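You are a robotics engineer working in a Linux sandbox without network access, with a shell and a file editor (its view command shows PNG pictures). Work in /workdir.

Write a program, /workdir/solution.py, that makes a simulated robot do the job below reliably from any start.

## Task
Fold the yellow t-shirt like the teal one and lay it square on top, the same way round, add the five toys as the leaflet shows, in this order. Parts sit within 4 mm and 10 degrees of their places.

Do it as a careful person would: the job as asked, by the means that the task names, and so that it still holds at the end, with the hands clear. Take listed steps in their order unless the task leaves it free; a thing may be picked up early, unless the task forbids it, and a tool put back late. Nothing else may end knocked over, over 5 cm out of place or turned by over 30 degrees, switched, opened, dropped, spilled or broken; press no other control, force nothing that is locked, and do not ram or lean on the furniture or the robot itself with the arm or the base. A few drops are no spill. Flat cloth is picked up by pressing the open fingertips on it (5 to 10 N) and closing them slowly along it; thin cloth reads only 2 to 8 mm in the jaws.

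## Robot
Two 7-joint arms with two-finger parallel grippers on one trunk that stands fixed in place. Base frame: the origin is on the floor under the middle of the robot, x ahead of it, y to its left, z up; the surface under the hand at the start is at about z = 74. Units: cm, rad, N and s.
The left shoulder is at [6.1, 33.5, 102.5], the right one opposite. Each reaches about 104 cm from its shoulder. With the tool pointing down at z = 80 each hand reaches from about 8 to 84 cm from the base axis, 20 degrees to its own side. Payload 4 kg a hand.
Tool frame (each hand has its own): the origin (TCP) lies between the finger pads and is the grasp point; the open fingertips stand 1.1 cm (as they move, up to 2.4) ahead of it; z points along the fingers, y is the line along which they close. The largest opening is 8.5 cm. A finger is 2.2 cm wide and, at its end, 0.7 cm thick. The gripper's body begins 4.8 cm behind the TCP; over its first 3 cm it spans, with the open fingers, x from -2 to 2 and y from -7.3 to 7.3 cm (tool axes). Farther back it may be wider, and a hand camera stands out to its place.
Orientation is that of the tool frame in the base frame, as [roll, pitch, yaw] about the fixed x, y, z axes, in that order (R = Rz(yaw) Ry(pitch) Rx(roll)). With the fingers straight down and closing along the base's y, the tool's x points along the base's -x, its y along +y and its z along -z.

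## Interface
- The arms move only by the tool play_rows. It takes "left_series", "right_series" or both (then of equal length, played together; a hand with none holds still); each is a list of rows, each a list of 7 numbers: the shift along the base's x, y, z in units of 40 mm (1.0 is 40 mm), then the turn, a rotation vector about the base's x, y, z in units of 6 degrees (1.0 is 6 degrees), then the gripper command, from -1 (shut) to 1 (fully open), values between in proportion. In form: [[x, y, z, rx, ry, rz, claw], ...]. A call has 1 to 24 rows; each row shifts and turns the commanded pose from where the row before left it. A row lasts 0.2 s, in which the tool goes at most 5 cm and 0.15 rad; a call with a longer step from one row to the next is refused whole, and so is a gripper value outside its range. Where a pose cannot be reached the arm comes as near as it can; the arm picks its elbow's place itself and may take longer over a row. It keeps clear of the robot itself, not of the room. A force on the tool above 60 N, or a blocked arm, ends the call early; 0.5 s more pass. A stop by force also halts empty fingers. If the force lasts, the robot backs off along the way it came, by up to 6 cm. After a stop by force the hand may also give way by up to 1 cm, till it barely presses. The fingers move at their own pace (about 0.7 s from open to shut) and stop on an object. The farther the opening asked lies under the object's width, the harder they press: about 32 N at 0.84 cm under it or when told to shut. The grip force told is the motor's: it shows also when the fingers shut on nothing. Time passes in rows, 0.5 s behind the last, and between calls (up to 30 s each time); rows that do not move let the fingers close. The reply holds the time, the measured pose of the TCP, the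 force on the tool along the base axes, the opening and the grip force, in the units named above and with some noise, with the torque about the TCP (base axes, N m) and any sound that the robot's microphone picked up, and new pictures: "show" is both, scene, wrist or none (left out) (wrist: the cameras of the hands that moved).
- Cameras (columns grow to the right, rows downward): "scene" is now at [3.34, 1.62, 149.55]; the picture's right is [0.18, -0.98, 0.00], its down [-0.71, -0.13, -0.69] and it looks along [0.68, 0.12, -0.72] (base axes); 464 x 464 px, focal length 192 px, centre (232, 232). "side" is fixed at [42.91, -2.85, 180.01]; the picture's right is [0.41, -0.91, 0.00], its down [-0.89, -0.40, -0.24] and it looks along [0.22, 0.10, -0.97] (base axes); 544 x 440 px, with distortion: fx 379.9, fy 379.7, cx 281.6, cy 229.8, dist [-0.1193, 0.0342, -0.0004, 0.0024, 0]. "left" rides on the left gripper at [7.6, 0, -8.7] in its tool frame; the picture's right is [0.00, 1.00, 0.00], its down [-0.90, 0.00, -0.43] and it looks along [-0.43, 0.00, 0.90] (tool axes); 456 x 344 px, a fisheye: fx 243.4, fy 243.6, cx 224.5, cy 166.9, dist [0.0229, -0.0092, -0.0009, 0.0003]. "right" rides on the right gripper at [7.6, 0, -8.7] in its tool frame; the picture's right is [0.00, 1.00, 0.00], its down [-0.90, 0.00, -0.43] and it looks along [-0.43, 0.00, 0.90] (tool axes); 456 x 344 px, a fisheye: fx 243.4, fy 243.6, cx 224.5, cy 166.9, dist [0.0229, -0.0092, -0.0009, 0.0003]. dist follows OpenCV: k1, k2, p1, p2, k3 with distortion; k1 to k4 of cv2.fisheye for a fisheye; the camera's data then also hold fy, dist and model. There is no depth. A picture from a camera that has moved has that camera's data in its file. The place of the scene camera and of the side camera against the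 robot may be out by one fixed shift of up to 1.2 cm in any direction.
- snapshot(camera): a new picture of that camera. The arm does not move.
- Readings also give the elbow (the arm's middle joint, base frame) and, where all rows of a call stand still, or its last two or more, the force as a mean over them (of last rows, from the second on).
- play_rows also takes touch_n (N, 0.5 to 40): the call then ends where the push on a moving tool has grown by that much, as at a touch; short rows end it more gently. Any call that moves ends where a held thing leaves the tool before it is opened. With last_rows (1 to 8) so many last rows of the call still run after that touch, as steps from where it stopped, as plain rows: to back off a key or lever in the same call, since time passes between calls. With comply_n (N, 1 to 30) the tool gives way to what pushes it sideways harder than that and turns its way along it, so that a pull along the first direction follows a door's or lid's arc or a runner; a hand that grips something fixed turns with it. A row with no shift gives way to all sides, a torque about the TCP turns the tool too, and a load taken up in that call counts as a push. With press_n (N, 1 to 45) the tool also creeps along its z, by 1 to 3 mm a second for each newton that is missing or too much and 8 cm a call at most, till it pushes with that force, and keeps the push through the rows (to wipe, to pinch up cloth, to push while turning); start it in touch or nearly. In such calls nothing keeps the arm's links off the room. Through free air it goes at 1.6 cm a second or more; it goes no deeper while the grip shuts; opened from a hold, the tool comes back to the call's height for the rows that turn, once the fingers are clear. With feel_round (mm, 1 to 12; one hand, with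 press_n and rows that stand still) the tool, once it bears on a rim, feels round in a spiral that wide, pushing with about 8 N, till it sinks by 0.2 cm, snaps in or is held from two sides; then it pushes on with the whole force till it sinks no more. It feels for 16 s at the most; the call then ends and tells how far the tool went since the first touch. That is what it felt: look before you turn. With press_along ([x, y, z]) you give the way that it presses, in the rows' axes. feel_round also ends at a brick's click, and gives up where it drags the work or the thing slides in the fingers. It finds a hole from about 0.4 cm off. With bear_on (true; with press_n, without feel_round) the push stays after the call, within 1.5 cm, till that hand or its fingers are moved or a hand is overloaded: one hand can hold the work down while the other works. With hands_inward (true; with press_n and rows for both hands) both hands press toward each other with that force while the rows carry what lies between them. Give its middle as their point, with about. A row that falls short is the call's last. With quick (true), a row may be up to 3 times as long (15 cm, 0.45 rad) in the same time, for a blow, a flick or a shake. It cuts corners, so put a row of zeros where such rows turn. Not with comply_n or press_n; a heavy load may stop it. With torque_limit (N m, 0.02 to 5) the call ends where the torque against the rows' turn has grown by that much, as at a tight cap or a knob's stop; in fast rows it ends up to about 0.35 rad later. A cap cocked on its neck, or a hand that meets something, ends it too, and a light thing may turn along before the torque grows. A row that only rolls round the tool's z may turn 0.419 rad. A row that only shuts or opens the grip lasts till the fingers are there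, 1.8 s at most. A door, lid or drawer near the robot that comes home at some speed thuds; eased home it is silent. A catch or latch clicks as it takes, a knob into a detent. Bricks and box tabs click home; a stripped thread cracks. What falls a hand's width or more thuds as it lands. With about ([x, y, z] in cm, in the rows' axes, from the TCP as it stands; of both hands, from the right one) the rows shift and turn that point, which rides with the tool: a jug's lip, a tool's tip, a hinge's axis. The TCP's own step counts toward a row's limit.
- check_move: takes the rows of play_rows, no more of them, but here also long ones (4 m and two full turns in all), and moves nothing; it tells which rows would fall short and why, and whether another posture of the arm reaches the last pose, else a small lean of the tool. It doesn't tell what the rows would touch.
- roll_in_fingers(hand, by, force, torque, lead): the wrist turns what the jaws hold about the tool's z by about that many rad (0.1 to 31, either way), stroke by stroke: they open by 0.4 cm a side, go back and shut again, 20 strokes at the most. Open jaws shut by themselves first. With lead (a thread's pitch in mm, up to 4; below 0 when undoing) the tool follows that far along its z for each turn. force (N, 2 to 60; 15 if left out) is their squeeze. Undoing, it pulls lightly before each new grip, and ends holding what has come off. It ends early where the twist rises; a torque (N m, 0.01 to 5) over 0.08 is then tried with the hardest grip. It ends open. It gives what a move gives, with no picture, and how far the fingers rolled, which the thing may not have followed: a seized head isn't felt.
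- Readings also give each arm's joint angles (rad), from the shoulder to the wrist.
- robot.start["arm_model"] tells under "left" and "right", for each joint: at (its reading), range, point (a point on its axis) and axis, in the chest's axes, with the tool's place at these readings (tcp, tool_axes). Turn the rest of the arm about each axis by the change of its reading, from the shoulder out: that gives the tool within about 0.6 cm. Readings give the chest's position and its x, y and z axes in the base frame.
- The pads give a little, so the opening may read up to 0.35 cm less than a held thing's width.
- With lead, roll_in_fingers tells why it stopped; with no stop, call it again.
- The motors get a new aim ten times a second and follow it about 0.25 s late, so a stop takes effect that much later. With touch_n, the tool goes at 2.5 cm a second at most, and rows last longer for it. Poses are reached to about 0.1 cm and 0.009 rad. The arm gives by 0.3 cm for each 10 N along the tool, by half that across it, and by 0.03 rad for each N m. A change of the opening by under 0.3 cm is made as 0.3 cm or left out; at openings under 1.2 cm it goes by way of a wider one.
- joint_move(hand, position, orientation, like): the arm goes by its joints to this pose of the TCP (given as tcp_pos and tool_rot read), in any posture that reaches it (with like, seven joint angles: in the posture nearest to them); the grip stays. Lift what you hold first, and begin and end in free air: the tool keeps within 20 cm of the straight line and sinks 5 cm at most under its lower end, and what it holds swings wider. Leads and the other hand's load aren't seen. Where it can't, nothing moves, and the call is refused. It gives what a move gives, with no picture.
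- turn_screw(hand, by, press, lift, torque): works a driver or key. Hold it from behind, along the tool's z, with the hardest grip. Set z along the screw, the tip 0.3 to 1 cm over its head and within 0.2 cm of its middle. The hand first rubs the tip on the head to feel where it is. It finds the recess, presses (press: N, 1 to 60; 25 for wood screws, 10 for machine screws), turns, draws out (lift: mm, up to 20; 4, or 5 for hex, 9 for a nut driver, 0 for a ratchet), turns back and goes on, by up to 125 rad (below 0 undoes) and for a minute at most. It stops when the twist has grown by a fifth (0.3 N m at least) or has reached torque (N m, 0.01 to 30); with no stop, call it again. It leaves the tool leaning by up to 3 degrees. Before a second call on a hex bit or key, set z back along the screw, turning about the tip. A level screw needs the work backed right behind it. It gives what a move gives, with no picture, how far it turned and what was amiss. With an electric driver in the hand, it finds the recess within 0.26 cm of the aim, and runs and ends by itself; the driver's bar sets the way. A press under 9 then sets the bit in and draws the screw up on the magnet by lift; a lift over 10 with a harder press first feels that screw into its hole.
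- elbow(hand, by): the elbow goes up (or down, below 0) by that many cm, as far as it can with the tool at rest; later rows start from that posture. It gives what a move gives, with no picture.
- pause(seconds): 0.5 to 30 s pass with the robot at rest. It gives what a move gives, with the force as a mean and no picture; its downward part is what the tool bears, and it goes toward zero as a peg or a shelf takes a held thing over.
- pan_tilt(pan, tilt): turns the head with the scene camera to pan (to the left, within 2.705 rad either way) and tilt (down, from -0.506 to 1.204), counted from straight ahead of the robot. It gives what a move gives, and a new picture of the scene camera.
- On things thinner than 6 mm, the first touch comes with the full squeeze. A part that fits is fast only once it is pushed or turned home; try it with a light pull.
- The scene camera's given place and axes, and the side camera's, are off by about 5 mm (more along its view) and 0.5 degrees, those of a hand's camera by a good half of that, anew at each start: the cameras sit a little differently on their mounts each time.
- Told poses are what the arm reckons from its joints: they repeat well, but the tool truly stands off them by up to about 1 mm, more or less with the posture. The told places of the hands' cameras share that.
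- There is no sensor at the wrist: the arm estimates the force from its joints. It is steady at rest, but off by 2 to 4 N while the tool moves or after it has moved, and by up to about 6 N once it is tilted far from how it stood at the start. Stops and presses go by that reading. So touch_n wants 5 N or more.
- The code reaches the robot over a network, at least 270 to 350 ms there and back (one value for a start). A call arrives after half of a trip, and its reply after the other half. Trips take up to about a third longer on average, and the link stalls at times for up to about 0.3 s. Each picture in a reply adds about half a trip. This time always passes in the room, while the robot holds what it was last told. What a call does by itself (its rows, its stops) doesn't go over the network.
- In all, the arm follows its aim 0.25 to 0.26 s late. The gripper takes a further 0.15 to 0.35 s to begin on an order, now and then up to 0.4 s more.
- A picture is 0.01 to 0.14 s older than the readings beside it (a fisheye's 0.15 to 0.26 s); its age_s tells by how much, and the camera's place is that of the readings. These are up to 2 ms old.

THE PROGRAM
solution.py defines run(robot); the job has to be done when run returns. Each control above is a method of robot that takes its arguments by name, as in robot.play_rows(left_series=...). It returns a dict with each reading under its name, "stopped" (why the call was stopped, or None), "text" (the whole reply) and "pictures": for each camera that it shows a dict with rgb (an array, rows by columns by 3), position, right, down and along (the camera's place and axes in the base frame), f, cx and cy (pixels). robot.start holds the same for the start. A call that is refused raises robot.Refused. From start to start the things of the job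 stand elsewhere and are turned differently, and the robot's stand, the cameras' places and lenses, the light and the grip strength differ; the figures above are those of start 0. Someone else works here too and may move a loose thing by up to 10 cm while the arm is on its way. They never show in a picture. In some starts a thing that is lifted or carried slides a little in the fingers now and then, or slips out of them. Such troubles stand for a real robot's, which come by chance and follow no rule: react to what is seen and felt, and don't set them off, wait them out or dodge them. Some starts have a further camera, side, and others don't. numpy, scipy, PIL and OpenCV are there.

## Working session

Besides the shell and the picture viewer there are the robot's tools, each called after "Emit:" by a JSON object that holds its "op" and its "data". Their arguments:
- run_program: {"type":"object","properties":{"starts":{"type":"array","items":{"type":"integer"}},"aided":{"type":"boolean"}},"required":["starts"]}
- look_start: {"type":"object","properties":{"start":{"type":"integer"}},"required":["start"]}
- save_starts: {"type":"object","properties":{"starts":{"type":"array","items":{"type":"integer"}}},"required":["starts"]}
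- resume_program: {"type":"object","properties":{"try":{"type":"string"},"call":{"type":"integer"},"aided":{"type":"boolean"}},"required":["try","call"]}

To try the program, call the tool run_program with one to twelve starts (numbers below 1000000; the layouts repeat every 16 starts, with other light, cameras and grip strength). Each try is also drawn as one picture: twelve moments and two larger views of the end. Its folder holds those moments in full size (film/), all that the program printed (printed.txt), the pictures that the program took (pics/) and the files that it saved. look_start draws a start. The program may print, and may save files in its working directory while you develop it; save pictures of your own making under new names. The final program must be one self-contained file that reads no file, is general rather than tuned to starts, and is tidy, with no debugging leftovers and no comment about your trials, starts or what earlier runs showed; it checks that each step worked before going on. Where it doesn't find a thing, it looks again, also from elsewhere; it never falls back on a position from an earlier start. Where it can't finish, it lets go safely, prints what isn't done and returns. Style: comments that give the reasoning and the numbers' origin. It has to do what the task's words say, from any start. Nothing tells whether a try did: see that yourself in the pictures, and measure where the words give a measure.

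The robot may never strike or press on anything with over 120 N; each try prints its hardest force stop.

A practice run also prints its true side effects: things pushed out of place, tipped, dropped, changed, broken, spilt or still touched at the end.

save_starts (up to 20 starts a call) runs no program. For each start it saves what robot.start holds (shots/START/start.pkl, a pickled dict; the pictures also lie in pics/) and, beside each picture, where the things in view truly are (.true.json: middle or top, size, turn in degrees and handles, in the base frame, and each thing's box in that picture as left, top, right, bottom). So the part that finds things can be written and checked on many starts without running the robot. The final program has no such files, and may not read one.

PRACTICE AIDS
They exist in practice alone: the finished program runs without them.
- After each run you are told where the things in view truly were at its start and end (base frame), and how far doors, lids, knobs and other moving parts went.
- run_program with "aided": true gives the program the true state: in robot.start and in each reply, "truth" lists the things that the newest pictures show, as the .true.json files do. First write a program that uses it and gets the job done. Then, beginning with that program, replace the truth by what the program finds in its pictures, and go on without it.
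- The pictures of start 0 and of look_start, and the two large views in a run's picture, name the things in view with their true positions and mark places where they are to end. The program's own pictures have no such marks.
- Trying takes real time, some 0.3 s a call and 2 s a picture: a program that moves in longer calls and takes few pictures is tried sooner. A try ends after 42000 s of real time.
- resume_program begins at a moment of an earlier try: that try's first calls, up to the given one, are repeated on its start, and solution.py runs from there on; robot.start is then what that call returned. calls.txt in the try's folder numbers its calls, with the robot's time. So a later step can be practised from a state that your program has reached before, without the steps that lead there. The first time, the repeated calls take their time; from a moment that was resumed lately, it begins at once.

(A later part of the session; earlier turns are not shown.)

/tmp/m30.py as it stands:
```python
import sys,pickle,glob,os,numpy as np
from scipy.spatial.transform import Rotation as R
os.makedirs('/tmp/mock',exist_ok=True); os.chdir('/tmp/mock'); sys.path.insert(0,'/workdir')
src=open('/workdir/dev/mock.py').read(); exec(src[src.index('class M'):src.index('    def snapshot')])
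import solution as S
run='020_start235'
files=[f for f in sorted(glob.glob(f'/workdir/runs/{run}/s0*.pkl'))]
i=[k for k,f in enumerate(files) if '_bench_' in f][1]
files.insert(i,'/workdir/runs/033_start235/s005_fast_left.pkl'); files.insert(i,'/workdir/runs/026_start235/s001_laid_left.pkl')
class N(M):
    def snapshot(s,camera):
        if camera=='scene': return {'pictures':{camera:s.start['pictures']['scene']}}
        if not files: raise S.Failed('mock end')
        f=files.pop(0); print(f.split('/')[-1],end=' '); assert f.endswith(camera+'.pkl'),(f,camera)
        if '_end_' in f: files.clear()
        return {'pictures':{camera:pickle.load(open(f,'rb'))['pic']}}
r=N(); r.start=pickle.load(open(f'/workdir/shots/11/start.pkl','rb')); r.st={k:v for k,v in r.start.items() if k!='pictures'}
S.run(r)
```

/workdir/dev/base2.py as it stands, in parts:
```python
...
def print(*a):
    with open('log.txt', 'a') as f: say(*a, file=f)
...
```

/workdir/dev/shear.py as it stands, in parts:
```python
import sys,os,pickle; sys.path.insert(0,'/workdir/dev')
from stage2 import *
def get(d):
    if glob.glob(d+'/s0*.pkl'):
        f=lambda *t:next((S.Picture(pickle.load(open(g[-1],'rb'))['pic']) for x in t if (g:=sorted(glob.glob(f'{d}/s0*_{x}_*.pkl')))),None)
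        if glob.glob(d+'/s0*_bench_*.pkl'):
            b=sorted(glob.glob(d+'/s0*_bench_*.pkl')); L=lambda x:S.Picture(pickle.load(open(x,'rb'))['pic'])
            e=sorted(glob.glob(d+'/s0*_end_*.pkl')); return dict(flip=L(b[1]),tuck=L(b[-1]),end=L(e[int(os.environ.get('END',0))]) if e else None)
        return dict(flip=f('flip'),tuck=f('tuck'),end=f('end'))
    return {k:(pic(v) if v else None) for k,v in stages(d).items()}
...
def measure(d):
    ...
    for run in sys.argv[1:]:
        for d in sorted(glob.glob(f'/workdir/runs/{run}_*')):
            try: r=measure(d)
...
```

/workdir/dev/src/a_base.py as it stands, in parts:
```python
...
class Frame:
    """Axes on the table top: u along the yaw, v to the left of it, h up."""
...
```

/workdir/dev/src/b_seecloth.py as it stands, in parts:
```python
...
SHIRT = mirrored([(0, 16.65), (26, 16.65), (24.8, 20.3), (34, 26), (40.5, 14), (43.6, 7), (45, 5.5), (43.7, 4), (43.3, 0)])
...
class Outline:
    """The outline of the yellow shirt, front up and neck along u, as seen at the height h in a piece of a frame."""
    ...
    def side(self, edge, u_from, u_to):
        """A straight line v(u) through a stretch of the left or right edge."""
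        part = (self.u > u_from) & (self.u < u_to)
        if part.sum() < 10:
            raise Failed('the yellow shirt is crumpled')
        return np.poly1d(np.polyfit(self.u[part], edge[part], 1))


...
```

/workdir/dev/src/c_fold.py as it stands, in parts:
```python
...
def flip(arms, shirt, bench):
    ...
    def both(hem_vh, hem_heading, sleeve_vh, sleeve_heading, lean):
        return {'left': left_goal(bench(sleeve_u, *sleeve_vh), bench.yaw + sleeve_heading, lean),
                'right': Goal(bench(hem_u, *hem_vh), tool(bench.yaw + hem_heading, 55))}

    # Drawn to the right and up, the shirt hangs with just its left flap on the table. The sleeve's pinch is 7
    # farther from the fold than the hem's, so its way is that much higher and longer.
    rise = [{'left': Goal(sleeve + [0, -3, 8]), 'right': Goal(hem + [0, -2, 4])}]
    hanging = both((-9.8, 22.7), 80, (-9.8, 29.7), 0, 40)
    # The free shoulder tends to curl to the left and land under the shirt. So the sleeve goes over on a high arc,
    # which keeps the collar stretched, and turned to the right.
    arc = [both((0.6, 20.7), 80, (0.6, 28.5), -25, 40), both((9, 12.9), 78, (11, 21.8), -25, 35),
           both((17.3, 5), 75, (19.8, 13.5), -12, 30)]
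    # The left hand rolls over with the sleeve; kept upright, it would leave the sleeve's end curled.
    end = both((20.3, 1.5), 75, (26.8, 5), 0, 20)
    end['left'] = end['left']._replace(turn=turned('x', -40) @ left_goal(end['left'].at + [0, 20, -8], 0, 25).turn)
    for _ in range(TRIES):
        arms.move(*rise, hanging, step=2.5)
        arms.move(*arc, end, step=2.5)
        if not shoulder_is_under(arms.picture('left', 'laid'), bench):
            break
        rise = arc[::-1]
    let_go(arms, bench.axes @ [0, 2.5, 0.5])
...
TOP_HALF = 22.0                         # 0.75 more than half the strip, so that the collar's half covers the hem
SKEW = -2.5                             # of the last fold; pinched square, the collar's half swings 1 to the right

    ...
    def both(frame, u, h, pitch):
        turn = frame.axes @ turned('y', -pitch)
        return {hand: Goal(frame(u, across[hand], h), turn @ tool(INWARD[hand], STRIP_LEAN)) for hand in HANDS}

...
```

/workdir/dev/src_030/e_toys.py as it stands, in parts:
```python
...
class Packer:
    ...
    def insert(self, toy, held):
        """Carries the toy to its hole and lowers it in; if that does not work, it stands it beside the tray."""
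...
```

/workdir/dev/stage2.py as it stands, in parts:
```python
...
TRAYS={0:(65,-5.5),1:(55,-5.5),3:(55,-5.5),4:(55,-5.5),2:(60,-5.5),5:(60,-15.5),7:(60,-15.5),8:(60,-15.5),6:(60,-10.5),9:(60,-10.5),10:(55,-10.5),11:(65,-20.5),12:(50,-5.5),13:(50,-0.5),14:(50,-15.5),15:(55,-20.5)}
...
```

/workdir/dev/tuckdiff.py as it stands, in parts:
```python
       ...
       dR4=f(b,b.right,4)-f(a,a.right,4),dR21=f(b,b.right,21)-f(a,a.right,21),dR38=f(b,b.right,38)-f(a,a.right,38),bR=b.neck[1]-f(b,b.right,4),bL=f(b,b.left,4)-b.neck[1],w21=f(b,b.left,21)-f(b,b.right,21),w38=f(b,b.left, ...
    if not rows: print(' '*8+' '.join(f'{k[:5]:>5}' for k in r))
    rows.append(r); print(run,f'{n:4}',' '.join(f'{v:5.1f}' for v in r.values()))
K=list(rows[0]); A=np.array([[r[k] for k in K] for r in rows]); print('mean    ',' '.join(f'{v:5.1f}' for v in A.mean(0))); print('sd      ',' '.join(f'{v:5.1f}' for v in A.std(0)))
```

View /workdir/view/r1.png

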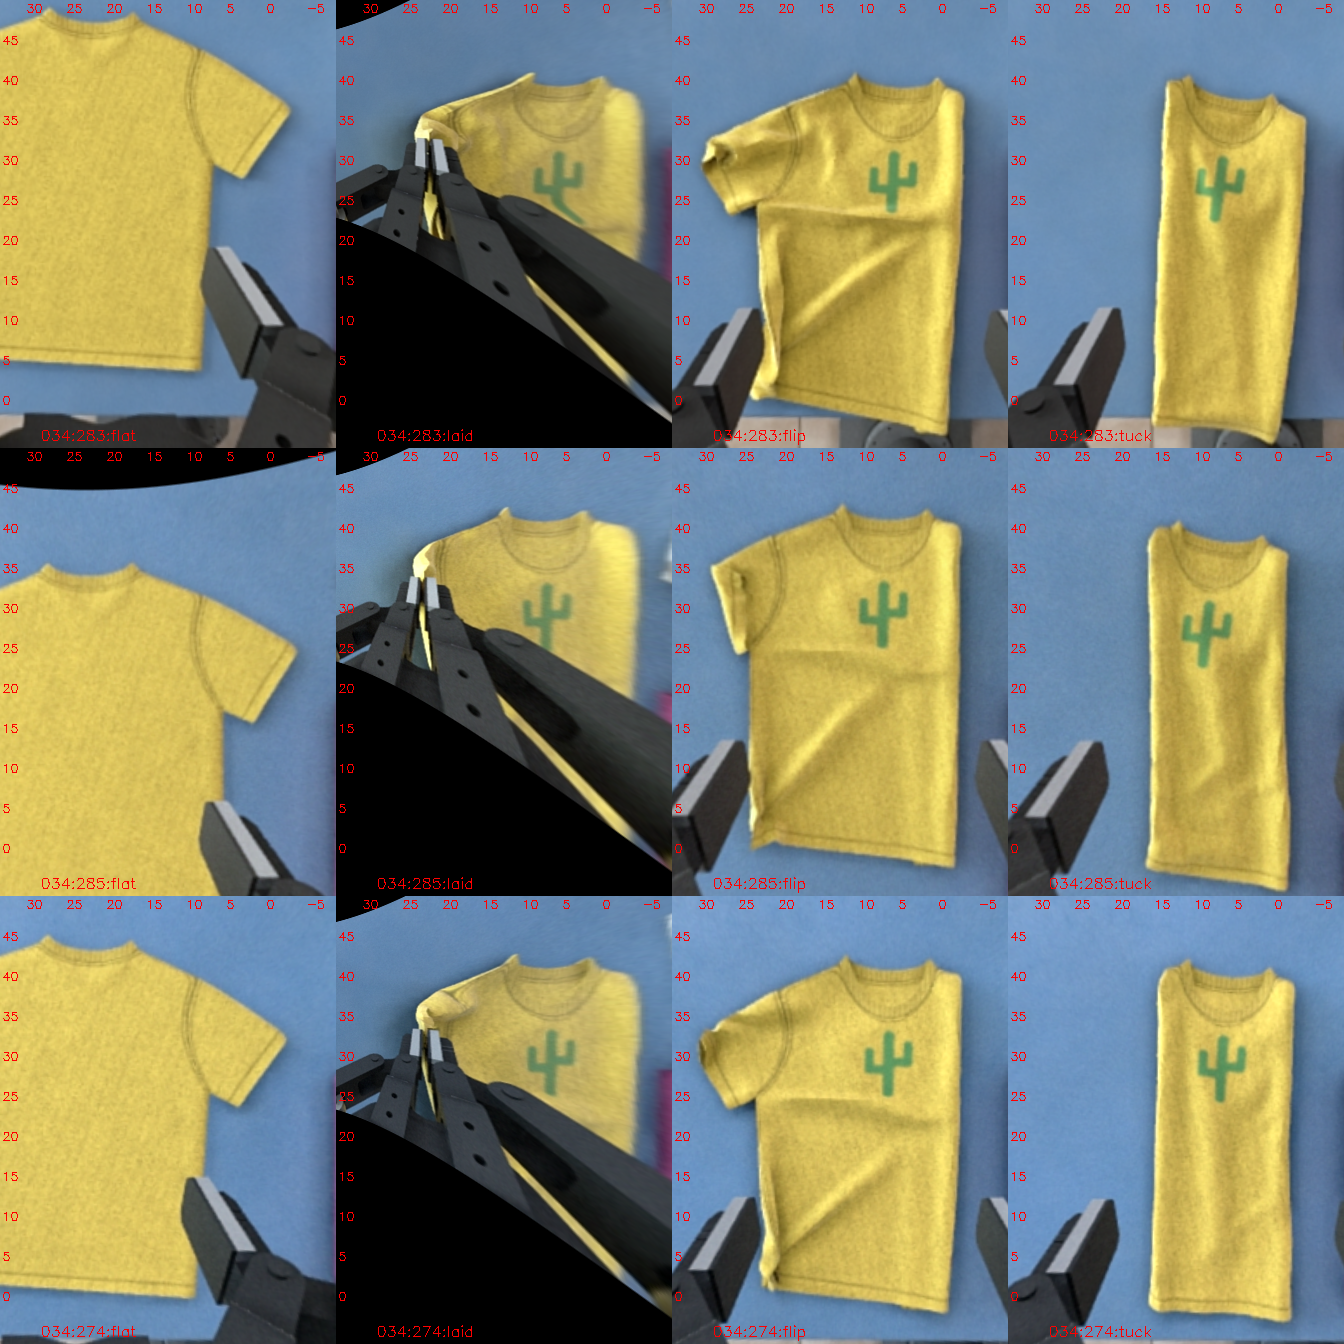

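View /workdir/view/end.png

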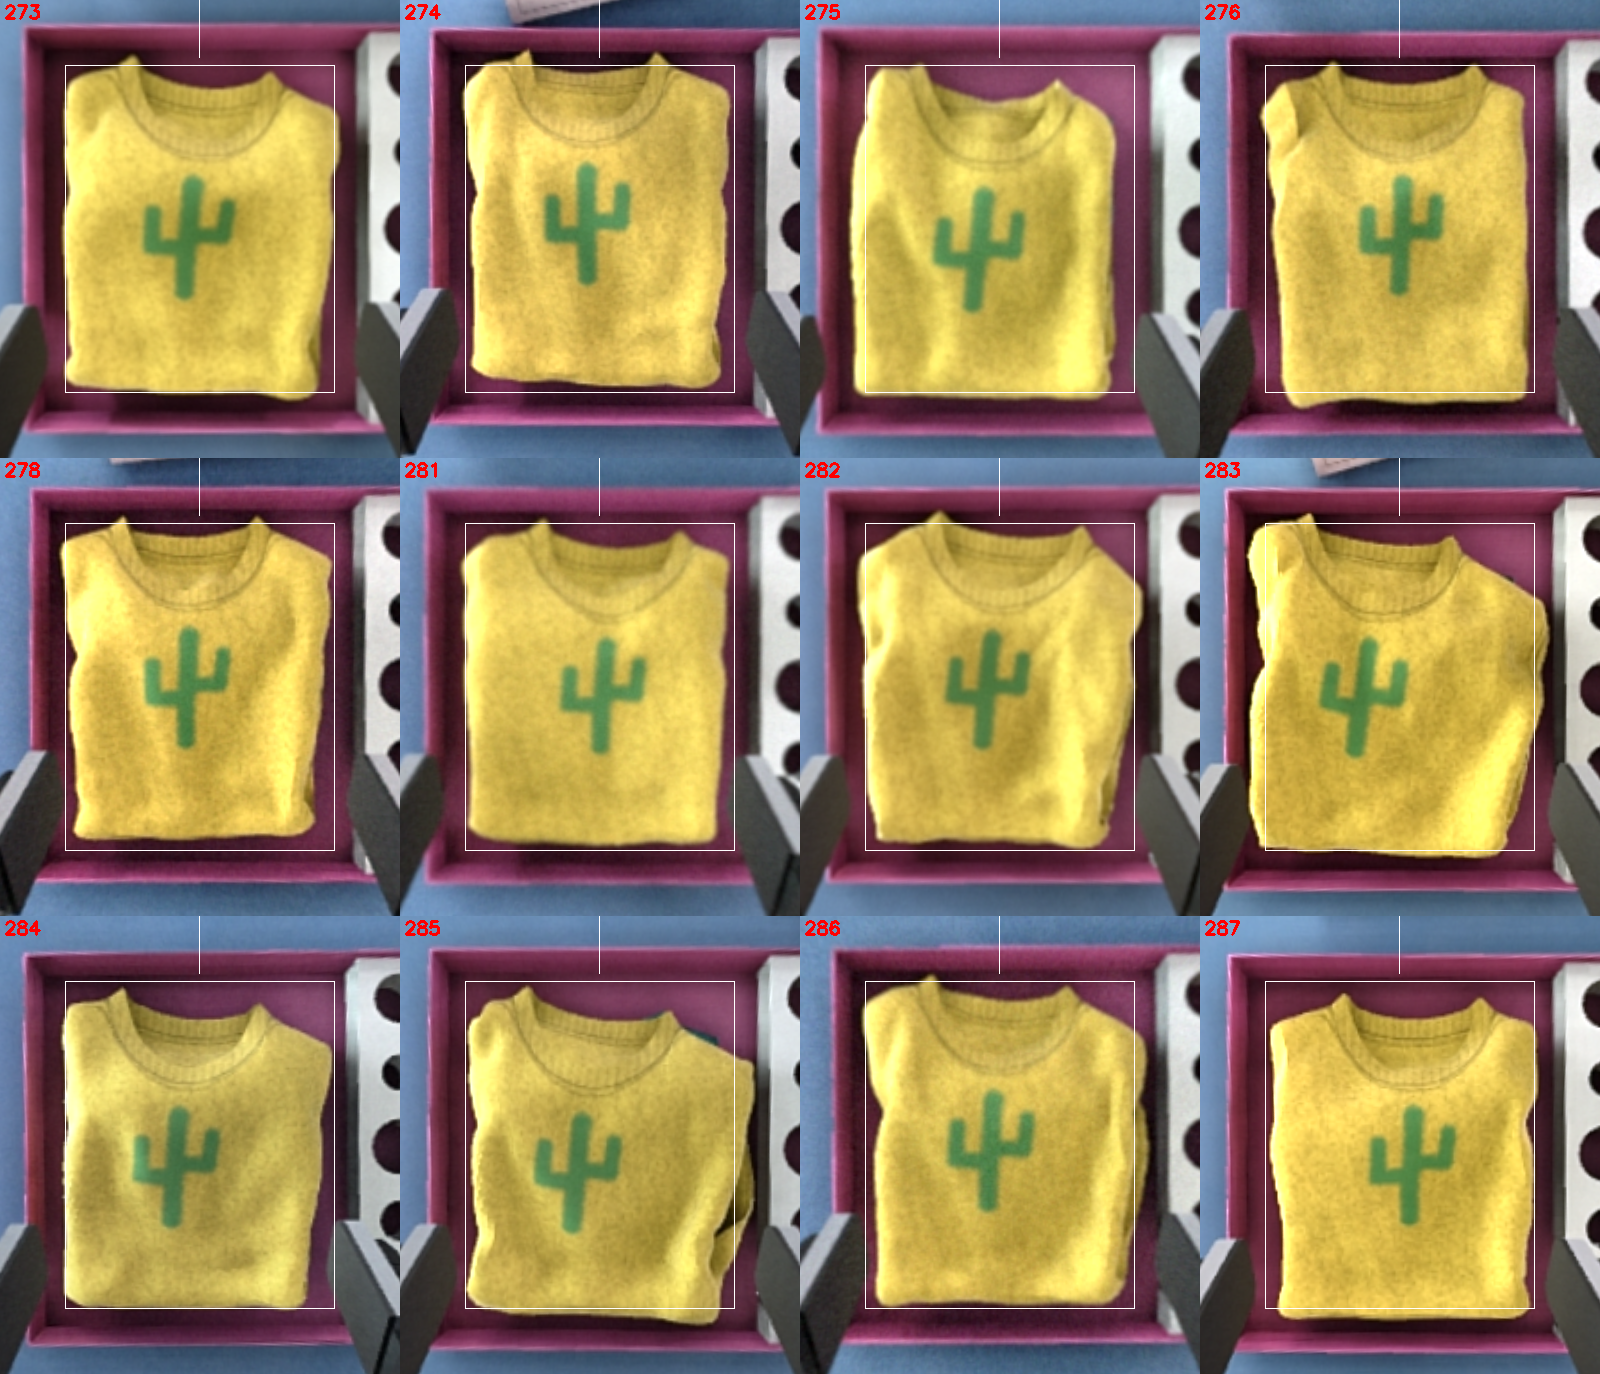

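```bash
cd /workdir; cat > /tmp/sh2.py <<'E'
import sys,os; sys.path.insert(0,'/workdir/dev')
from shear import *
rows=[]
for run in sys.argv[1:]:
  for d in sorted(glob.glob(f'/workdir/runs/{run}_*')):
    try:
        m=measure(d)
    except Exception as e: continue
    if m is None: continue
    n=int(d.split('start')[1]); t=TRAYS[n%16]; pile=S.Frame((t[0]-0.1,t[1]+3.2)); P=get(d)
    bench=S.Frame((max(pile.origin[0]-17,46.5),pile.origin[1]+21.5))
    shape=S.Outline(P['flip'],bench,(-10,52),(-10,42),0.7); neck_u,neck_v=shape.neck
    first=shape.side(shape.right,3,36); fold_v,hem_v=neck_v+S.FOLD_LINE,first(2)+S.STRIP
    hem_u=np.interp(hem_v,shape.v,shape.near); shoulder_u=neck_u-2.3; collar_u=min(shoulder_u,np.interp(fold_v,shape.v,shape.far)-1.2)
    slack=np.clip(S.TAUT-(neck_u-hem_u),0,5); sl=(fold_v-hem_v)/(collar_u-hem_u-3)
    ends=np.interp(first(2)+2,shape.v,shape.near),np.interp(first(38)+2,shape.v,shape.far)
    shift=np.clip(np.mean(ends)-sl*S.STRIP+S.TAUT/2-1.8-shoulder_u,-2.5,2.5)
    s=S.Outline(P['tuck'],bench,(-10,52),(-12,36),0.9); nu,nv=s.neck; L,R=(s.side(e,nu-33,nu-5) for e in (s.left,s.right))
    e2=np.interp(R(2)+2,s.v,s.near),np.interp(R(38)+2,s.v,s.far)
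    l2=np.interp(L(2)-2,s.v,s.near),np.interp(L(38)-1.5,s.v,s.far)
    r=dict(x0=bench.origin[0],slope=np.degrees(sl),slack=slack,shift=shift,dc=collar_u-shoulder_u,Rn=ends[0],Rf=ends[1],Ln=hem_u,Lf=np.interp(fold_v,shape.v,shape.far),
        dRn=e2[0]-ends[0],dRf=e2[1]-ends[1],dLn=l2[0]-hem_u,dLf=l2[1]-np.interp(fold_v,shape.v,shape.far),dRv2=R(2)-first(2),dRv38=R(38)-first(38),f_r=m['f_right'],yaw=m['yaw'],hem=m['hem'],tips=m['tips'],cac=m['cac'],coff=m['coff'],Ecac=m['Ecac'])
    if not rows: print(' '*8+' '.join(f'{k[:5]:>5}' for k in r))
    rows.append(r); print(run,f'{n:4}',' '.join(f'{v:5.1f}' for v in r.values()))
K=list(rows[0]); A=np.array([[r[k] for k in K] for r in rows]); print('mean    ',' '.join(f'{v:5.1f}' for v in A.mean(0))); print('sd      ',' '.join(f'{v:5.1f}' for v in A.std(0)))
for e in ('tips','hem','cac','coff','Ecac'): print(f'{e:8}',' '.join(f'{v:5.2f}' for v in np.corrcoef(A.T)[K.index(e)]))
E
python3 /tmp/sh2.py 034 030
```

```text
           x0 slope slack shift    dc    Rn    Rf    Ln    Lf   dRn   dRf   dLn   dLf  dRv2 dRv38   f_r   yaw   hem  tips   cac  coff  Ecac
034  273  46.5   2.7   2.2  -0.0   0.0  -1.4  40.5   0.2  40.0  -1.2  -0.3  -2.2   0.6  -0.6   1.1   9.9   1.6  -4.2  -4.7  -2.5   0.4  -4.4
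034  274  46.5   0.8   2.4   0.4   0.0  -1.8  40.2   0.2  39.9  -1.0  -0.4  -1.8   0.7   0.0   0.9   9.2  -1.2  -3.3  -4.0  -1.9   0.4  -0.3
034  275  46.5   0.8   1.6  -0.2   0.0  -2.6  40.6  -0.2  40.2  -1.0  -0.9  -1.8   0.5  -0.6   1.3   9.3   0.0  -6.6  -9.4  -5.2   0.2  -6.1
034  276  46.5   1.8   1.7  -0.0   0.0  -1.8  40.4  -0.2  40.5  -1.4   0.2  -1.6   0.1   0.0   1.4   9.4   0.8  -7.3  -3.9  -3.7  -0.1  -2.5
034  278  46.5   3.0   1.7  -0.4   0.0  -1.6  40.6  -0.0  40.5  -1.8  -0.2  -2.5  -0.5  -0.0   1.6  10.4   0.7  -4.8  -1.7  -2.6   0.1  -1.9
034  281  46.5  -1.0   3.2   1.5   0.0  -1.6  39.6   0.2  39.5  -1.6   1.0  -2.0   1.3   0.1   0.6   8.0  -1.6  -6.0  -2.5  -3.2  -0.4  -4.0
034  282  46.5   2.2   2.6   0.3   0.0  -2.6  40.0  -0.4  38.9  -1.2   0.2  -2.4   0.2  -0.3   1.2   9.6   1.0  -6.0  -3.1  -5.1   0.3  -5.3
034  283  47.9  -1.4   3.0   0.6   0.0  -4.4  38.7  -0.8  38.4  -1.2  -3.1  -2.6   1.2  -0.3  -0.9   8.3  -3.2  -6.2  -9.3  -4.8   1.7  -7.9
034  284  46.5   1.6   1.5  -0.1   0.0  -2.8  40.0  -1.0  40.0  -0.8  -0.8  -1.6   0.3  -0.0  -0.2   9.0  -0.7  -3.5  -3.5  -2.7   1.0  -4.2
034  285  46.5   2.4   1.6  -0.3   0.0  -2.0  40.6  -0.2  40.6  -2.8  -2.8  -2.6  -1.0   0.8   1.5   9.3   0.6  -8.8  -9.9  -6.8   1.5  -5.7
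034  286  46.5   2.6   1.9  -0.2   0.0  -1.8  40.7   0.1  40.4  -1.8  -1.2  -2.3   0.0  -0.2   1.2   9.5   1.3  -7.2  -6.5  -4.4   0.6  -3.3
034  287  46.5   1.4   4.3   1.4   0.0  -1.8  39.0   0.4  38.0  -1.8   1.0  -2.6   1.6   0.9  -2.2   6.2  -0.9  -6.0  -2.2  -2.6  -0.8  -3.4
030  256  47.9  -0.6   1.3   0.4   0.0  -3.2  40.0  -1.2  40.0  -0.6   0.2  -1.4   1.0   0.3   0.7   9.1  -2.4  -2.6   0.3  -0.5   0.2  -3.5
030  257  46.5   0.0   1.9  -0.0   0.0  -3.0  40.2  -0.2  40.5  -2.2  -1.4  -2.4   0.1   0.7   0.8   9.0  -2.7  -8.3  -6.7  -4.7   1.0  -3.1
030  258  46.5  -4.2   4.3   1.1  -1.7  -2.4  39.4   2.2  37.6   6.3   3.4  -3.0   1.2  -3.5   0.5   9.4  -3.4  10.9  20.1   7.8  -1.7   0.7
030  259  46.5   0.7   1.9   0.5   0.0  -2.0  40.8  -0.2  40.2  -0.8   0.2  -1.8   0.0  -0.1   0.9   8.6  -0.1  -3.9  -2.0  -1.9  -0.5   1.9
030  261  46.5  -0.0   1.8   0.2   0.0  -1.8  41.0   0.4  41.0  -1.0   0.1  -1.8   0.8  -0.4   1.2   9.4  -0.7  -6.2  -3.5  -2.0   0.3  -2.3
030  263  46.5  -0.8   2.0   0.7   0.0  -2.4  40.2  -0.4  40.0  -0.4  -0.0  -1.4   0.4   0.8   0.4   8.6  -2.9  -1.6  -0.3  -1.1  -0.1  -0.3
030  264  46.5   0.9   1.7   0.1   0.0  -2.2  41.0  -0.0  40.3  -1.2  -1.4  -2.4   0.5  -0.6   0.6   8.7   0.1  -5.2  -5.3  -2.5  -0.0  -3.6
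030  266  46.5   2.6   2.8  -0.7   0.0  -2.8  38.6  -0.1  39.4  -2.2  -0.1  -3.5  -0.2   0.7   2.8  10.7   0.7  -5.7  -6.9  -5.3   0.4  -3.3
030  267  47.9  -3.6   3.5   1.9   0.0  -3.4  40.5   0.4  39.4   0.4  -1.5  -1.4   2.2   0.6  -1.2   7.4  -6.1  -3.4  -3.3  -0.7   1.1  -0.4
mean      46.7   0.6   2.3   0.3  -0.1  -2.4  40.1  -0.0  39.8  -0.9  -0.4  -2.2   0.5  -0.1   0.7   9.0  -0.9  -4.6  -3.3  -2.7   0.3  -3.0
sd         0.5   1.9   0.9   0.7   0.4   0.7   0.7   0.7   0.9   1.8   1.3   0.5   0.7   0.9   1.1   1.0   1.9   3.9   5.9   2.9   0.8   2.3
tips     -0.06 -0.56  0.48  0.41 -0.88  0.11 -0.16  0.66 -0.51  0.90  0.83 -0.08  0.32 -0.72 -0.13 -0.01 -0.35  0.93  1.00  0.94 -0.76  0.58
hem       0.05 -0.62  0.45  0.37 -0.89 -0.06 -0.20  0.61 -0.54  0.95  0.68 -0.07  0.35 -0.75 -0.14  0.04 -0.42  1.00  0.93  0.94 -0.62  0.53
cac       0.10 -0.67  0.44  0.48 -0.82  0.04 -0.06  0.64 -0.44  0.92  0.71  0.08  0.48 -0.70 -0.24 -0.11 -0.49  0.94  0.94  1.00 -0.67  0.64
coff      0.39  0.22 -0.41 -0.32  0.59 -0.47  0.08 -0.61  0.37 -0.58 -0.92  0.09 -0.23  0.52  0.01  0.11 -0.04 -0.62 -0.76 -0.67  1.00 -0.55
Ecac     -0.17 -0.33  0.15  0.30 -0.35  0.31  0.25  0.47  0.03  0.47  0.53  0.24  0.11 -0.18  0.01 -0.05 -0.28  0.53  0.58  0.64 -0.55  1.00
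```

```bash
cd /workdir; cat dev/src/z_dev.py | head -80; cat dev/build.py; ls dev/*.py; cat > /tmp/sh3.py <<'E'
import sys,os; sys.path.insert(0,'/workdir/dev')
from shear import *
rows=[]
for run in sys.argv[1:]:
  for d in sorted(glob.glob(f'/workdir/runs/{run}_*')):
    try: m=measure(d)
    except Exception as e: continue
    if m is None or 'start258' in d: continue
    n=int(d.split('start')[1]); t=TRAYS[n%16]; pile=S.Frame((t[0]-0.1,t[1]+3.2)); P=get(d)
    bench=S.Frame((max(pile.origin[0]-17,46.5),pile.origin[1]+21.5))
    s=S.Outline(P['tuck'],bench,(-10,52),(-12,36),0.9)
    across=np.linspace(-6.6,6.6,67); collar=np.interp(np.abs(across),S.SHIRT[8::-1,1][:5],S.SHIRT[8::-1,0][:5])-S.NECK
    sl=-np.degrees(np.polyfit(across,np.interp(s.neck[1]+across,s.v,s.far)-collar,1)[0])-m['yaw']
    rows.append(dict(n=n,sl=sl,tips=m['tips'],hem=m['hem'],both=(sl+m['hem'])/2,cac=m['cac'],coff=m['coff'],off=m['off'],Eax=(m['EL']+m['ER'])/2,Ecac=m['Ecac'],Ewn=m['Ewn'],Ewf=m['Ewf'],Emid=m['Emid'],Eneck=m['Eneck']))
K=list(rows[0]); A=np.array([[r[k] for k in K] for r in rows]); print(' '*8,*[f'{k:>5}' for k in K])
for a in A: print(' '*8,*[f'{v:5.1f}' for v in a])
print('mean    ',*[f'{v:5.1f}' for v in A.mean(0)])
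for e in ('Eax','Ecac','Ewn','Ewf'): print(f'{e:8}',' '.join(f'{v:5.2f}' for v in np.corrcoef(A.T)[K.index(e)])); print('  slope ',' '.join(f'{np.polyfit(A[:,i],A[:,K.index(e)],1)[0]:5.2f}' for i in range(len(K))))
E
python3 /tmp/sh3.py 034 030
```

```text
import pickle, time  # DEV
_T0 = time.time(); _N = [0]; TRUTH = {}  # DEV
def log(*a):  # DEV
    with open('log.txt', 'a') as f: print(*[np.round(x, 2) if isinstance(x, (float, np.ndarray, np.floating)) else x for x in a], file=f)  # DEV
def keep(reply, camera, tag):  # DEV
    _N[0] += 1; TRUTH.update({t['name']: t for t in reply.get('truth') or []})  # DEV
    pickle.dump({'pic': reply['pictures'][camera], 'truth': reply.get('truth'), 'reply': {k: ({a: b for a, b in v.items() if a not in ('pictures', 'truth')} if k == 'now' else v) for k, v in reply.items() if k != 'pictures'}}, open(f's{_N[0]:03d}_{tag}_{camera}.pkl', 'wb'))  # DEV
def info(arms, tag):  # DEV
    L = arms.now; log(tag, f"t={L['t']} real={time.time() - _T0:.0f}", *[x for h in HANDS for x in (h[0], np.round(arms.at(h), 1), L[h + '_opening'], L[h + '_grip_force'])])  # DEV
def truth(name, tag=''):  # DEV
    if name in TRUTH: log('   TRUTH', tag, name, {k: v for k, v in TRUTH[name].items() if k not in ('name', 'box', 'corners', 'size')})  # DEV
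def joints(L, series):  # DEV
    with open('joints.txt', 'a') as f: print(L['t'], len(list(series.values())[0]), *[x for h in HANDS if h + '_series' in series for x in (h[0], np.round(L[h + '_tcp_pos'], 1).tolist(), np.round(L[h + '_joint angles'], 2).tolist(), np.round(L[h + '_elbow']).tolist(), L[h + '_ft_force'])], L['stopped'] or '', file=f)  # DEV
def sabotage(*a): return False  # DEV
import sys, glob, re
# build.py final|dev out [extra files]
mode, out = sys.argv[1], sys.argv[2]
text = ''.join(open(f).read() for f in sorted(glob.glob('/workdir/dev/src/*.py')) + sys.argv[3:])
lines = []
for l in text.split('\n'):
    if mode == 'final':
        if l.endswith('# DEV'): continue
        l = l.replace('#FINAL ', '')
        l = re.sub(r"(\.picture\([^,()]+), f?'[^']*'\)", r'\1)', l)
        l = re.sub(r"self\.picture\('[a-z]*'\)", 'self.picture()', l)
    elif '#FINAL' in l: continue
    lines.append(l)
open(out, 'w').write('\n'.join(lines))
dev/base.py
dev/base2.py
dev/build.py
dev/cam.py
dev/colstat.py
dev/e1.py
dev/e2.py
dev/e3.py
dev/e4.py
dev/e5.py
dev/eq.py
dev/jr.py
dev/lib.py
dev/lib2.py
dev/lint.py
dev/mk20.py
dev/mk21.py
dev/mock.py
dev/mock2.py
dev/mont.py
dev/old_c_fold_013.py
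dev/old_c_fold_018.py
dev/old_e_toys_015.py
dev/old_e_toys_019.py
dev/pk.py
dev/rep.py
dev/shear.py
dev/sol.py
dev/sol_019.py
dev/sol_030.py
dev/sol_034.py
dev/sol_after020.py
dev/stage.py
dev/stage2.py
dev/t_cal.py
dev/t_cloth.py
dev/t_col.py
dev/t_find.py
dev/t_hand.py
dev/t_holes.py
dev/t_neck.py
dev/tuckdiff.py
dev/x_20.py
dev/x_21.py
dev/x_29.py
dev/x_32.py
dev/x_33.py
dev/x_dry.py
dev/x_fold.py
dev/x_ids.py
dev/x_r1.py
dev/x_r2.py
dev/x_toys.py
dev/x_var.py
             n    sl  tips   hem  both   cac  coff   off   Eax  Ecac   Ewn   Ewf  Emid Eneck
         273.0  -4.5  -4.7  -4.2  -4.4  -2.5   0.4  -0.2  -1.9  -4.4  17.3  19.1   0.4  -0.0
         274.0  -4.5  -4.0  -3.3  -3.9  -1.9   0.4  -0.0  -0.4  -0.3  16.7  17.9   0.2   1.2
         275.0  -8.8  -9.4  -6.6  -7.7  -5.2   0.2  -0.6  -0.3  -6.1  18.0  18.0   1.2   1.0
         276.0  -3.0  -3.9  -7.3  -5.2  -3.7  -0.1  -0.3   2.9  -2.5  16.8  17.8  -0.4  -0.0
         278.0  -2.4  -1.7  -4.8  -3.6  -2.6   0.1  -0.6  -1.3  -1.9  16.0  18.3   0.4   1.0
         281.0  -2.8  -2.5  -6.0  -4.4  -3.2  -0.4  -1.0  -0.1  -4.0  17.1  18.2   0.4  -0.8
         282.0  -3.5  -3.1  -6.0  -4.7  -5.1   0.3  -1.4  -2.8  -5.3  16.8  19.7   0.6  -0.4
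         283.0  -9.6  -9.3  -6.2  -7.9  -4.8   1.7   1.2  -4.9  -7.9  19.2  20.0   1.1   1.8
         284.0  -3.7  -3.5  -3.5  -3.6  -2.7   1.0   0.2  -4.4  -4.2  16.8  17.8   1.0   0.8
         285.0 -10.1  -9.9  -8.8  -9.5  -6.8   1.5  -0.4  -0.4  -5.7  18.6  19.4  -0.7   0.4
         286.0  -6.6  -6.5  -7.2  -6.9  -4.4   0.6  -0.2  -1.5  -3.3  17.5  19.4  -0.4   0.4
         287.0  -2.4  -2.2  -6.0  -4.2  -2.6  -0.8  -0.9   0.3  -3.4  16.8  18.4  -0.3  -0.8
         256.0  -0.8   0.3  -2.6  -1.7  -0.5   0.2   0.3  -3.8  -3.5  16.8  17.4   0.0  -0.6
         257.0  -7.2  -6.7  -8.3  -7.7  -4.7   1.0  -0.3  -0.1  -3.1  17.3  18.3   0.9   1.0
         259.0  -1.9  -2.0  -3.9  -2.9  -1.9  -0.5  -0.9   1.3   1.9  17.6  19.4   0.2   1.0
         261.0  -3.1  -3.5  -6.2  -4.7  -2.0   0.3  -0.1  -1.1  -2.3  16.3  17.8   1.1   0.8
         263.0  -0.5  -0.3  -1.6  -1.1  -1.1  -0.1  -0.1   2.1  -0.3  16.1  18.3   0.1   0.6
         264.0  -5.8  -5.3  -5.2  -5.5  -2.5  -0.0   0.0  -1.1  -3.6  16.8  18.1  -0.3   0.2
         266.0  -6.4  -6.9  -5.7  -6.0  -5.3   0.4  -0.5  -1.5  -3.3  17.0  19.9  -0.0  -0.2
         267.0  -4.0  -3.3  -3.4  -3.7  -0.7   1.1   0.5  -0.4  -0.4  17.0  18.8   0.6   1.4
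mean     272.9  -4.6  -4.4  -5.3  -5.0  -3.2   0.4  -0.3  -1.0  -3.2  17.1  18.6   0.3   0.4
Eax      -0.21  0.25  0.17 -0.10  0.12  0.11 -0.52 -0.44  1.00  0.58 -0.25 -0.21 -0.39 -0.08
  slope  -0.04  0.18  0.12 -0.11  0.11  0.12 -1.61 -1.48  1.00  0.50 -0.64 -0.51 -1.34 -0.22
Ecac     -0.52  0.63  0.62  0.51  0.64  0.66 -0.45 -0.15  0.58  1.00 -0.58 -0.24 -0.19  0.15
  slope  -0.11  0.52  0.48  0.61  0.68  0.87 -1.60 -0.60  0.67  1.00 -1.69 -0.70 -0.78  0.45
Ewn       0.32 -0.79 -0.78 -0.49 -0.73 -0.61  0.56  0.27 -0.25 -0.58  1.00  0.53  0.06  0.30
  slope   0.02 -0.22 -0.21 -0.20 -0.27 -0.27  0.68  0.36 -0.10 -0.20  1.00  0.52  0.09  0.31
Ewf       0.28 -0.45 -0.44 -0.28 -0.42 -0.53  0.36 -0.09 -0.21 -0.24  0.53  1.00 -0.10  0.09
  slope   0.02 -0.13 -0.12 -0.12 -0.15 -0.25  0.45 -0.13 -0.08 -0.08  0.55  1.00 -0.14  0.10
```

```bash
cd /workdir; cp -r dev/src dev/src_034wb; python3 - <<'E'
p='dev/src/c_fold.py'; s=open(p).read()
s=s.replace("both((17.3, 5), 75, (19.8, 13.5), -12, 30)]","both((15, 5.5), 75, (19.8, 13.5), -12, 30)]")
s=s.replace("end = both((20.3, 1.5), 75,","end = both((17.3, 1.5), 75,")
s=s.replace("SKEW = -2.5                             # of the last fold; pinched square, the collar's half swings 1 to the right","SKEW = -1.5                             # of the last fold; pinched square, the collar's half swings to the right")
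open(p,'w').write(s)
E
diff -r dev/src dev/src_034wb; python3 dev/build.py final solution.py; python3 /tmp/m30.py | tail -2; cp solution.py dev/sol_035.py
```

```text
diff -r dev/src/c_fold.py dev/src_034wb/c_fold.py
122c122
<            both((15, 5.5), 75, (19.8, 13.5), -12, 30)]
---
>            both((17.3, 5), 75, (19.8, 13.5), -12, 30)]
124c124
<     end = both((17.3, 1.5), 75, (26.8, 5), 0, 20)
---
>     end = both((20.3, 1.5), 75, (26.8, 5), 0, 20)
210c210
< SKEW = -1.5                             # of the last fold; pinched square, the collar's half swings to the right
---
> SKEW = -2.5                             # of the last fold; pinched square, the collar's half swings 1 to the right
s001_pile_right.pkl s002_bench_left.pkl s003_hover_left.pkl s004_hover_right.pkl s001_laid_left.pkl s005_fast_left.pkl s005_bench_left.pkl s006_hover_left.pkl s007_hover_right.pkl s008_bench_left.pkl s009_pile_right.pkl s010_hover_left.pkl s011_hover_right.pkl s012_end_right.pkl The yellow shirt lies folded on the teal one.
Not done: not all the toys are in (mock end).
```

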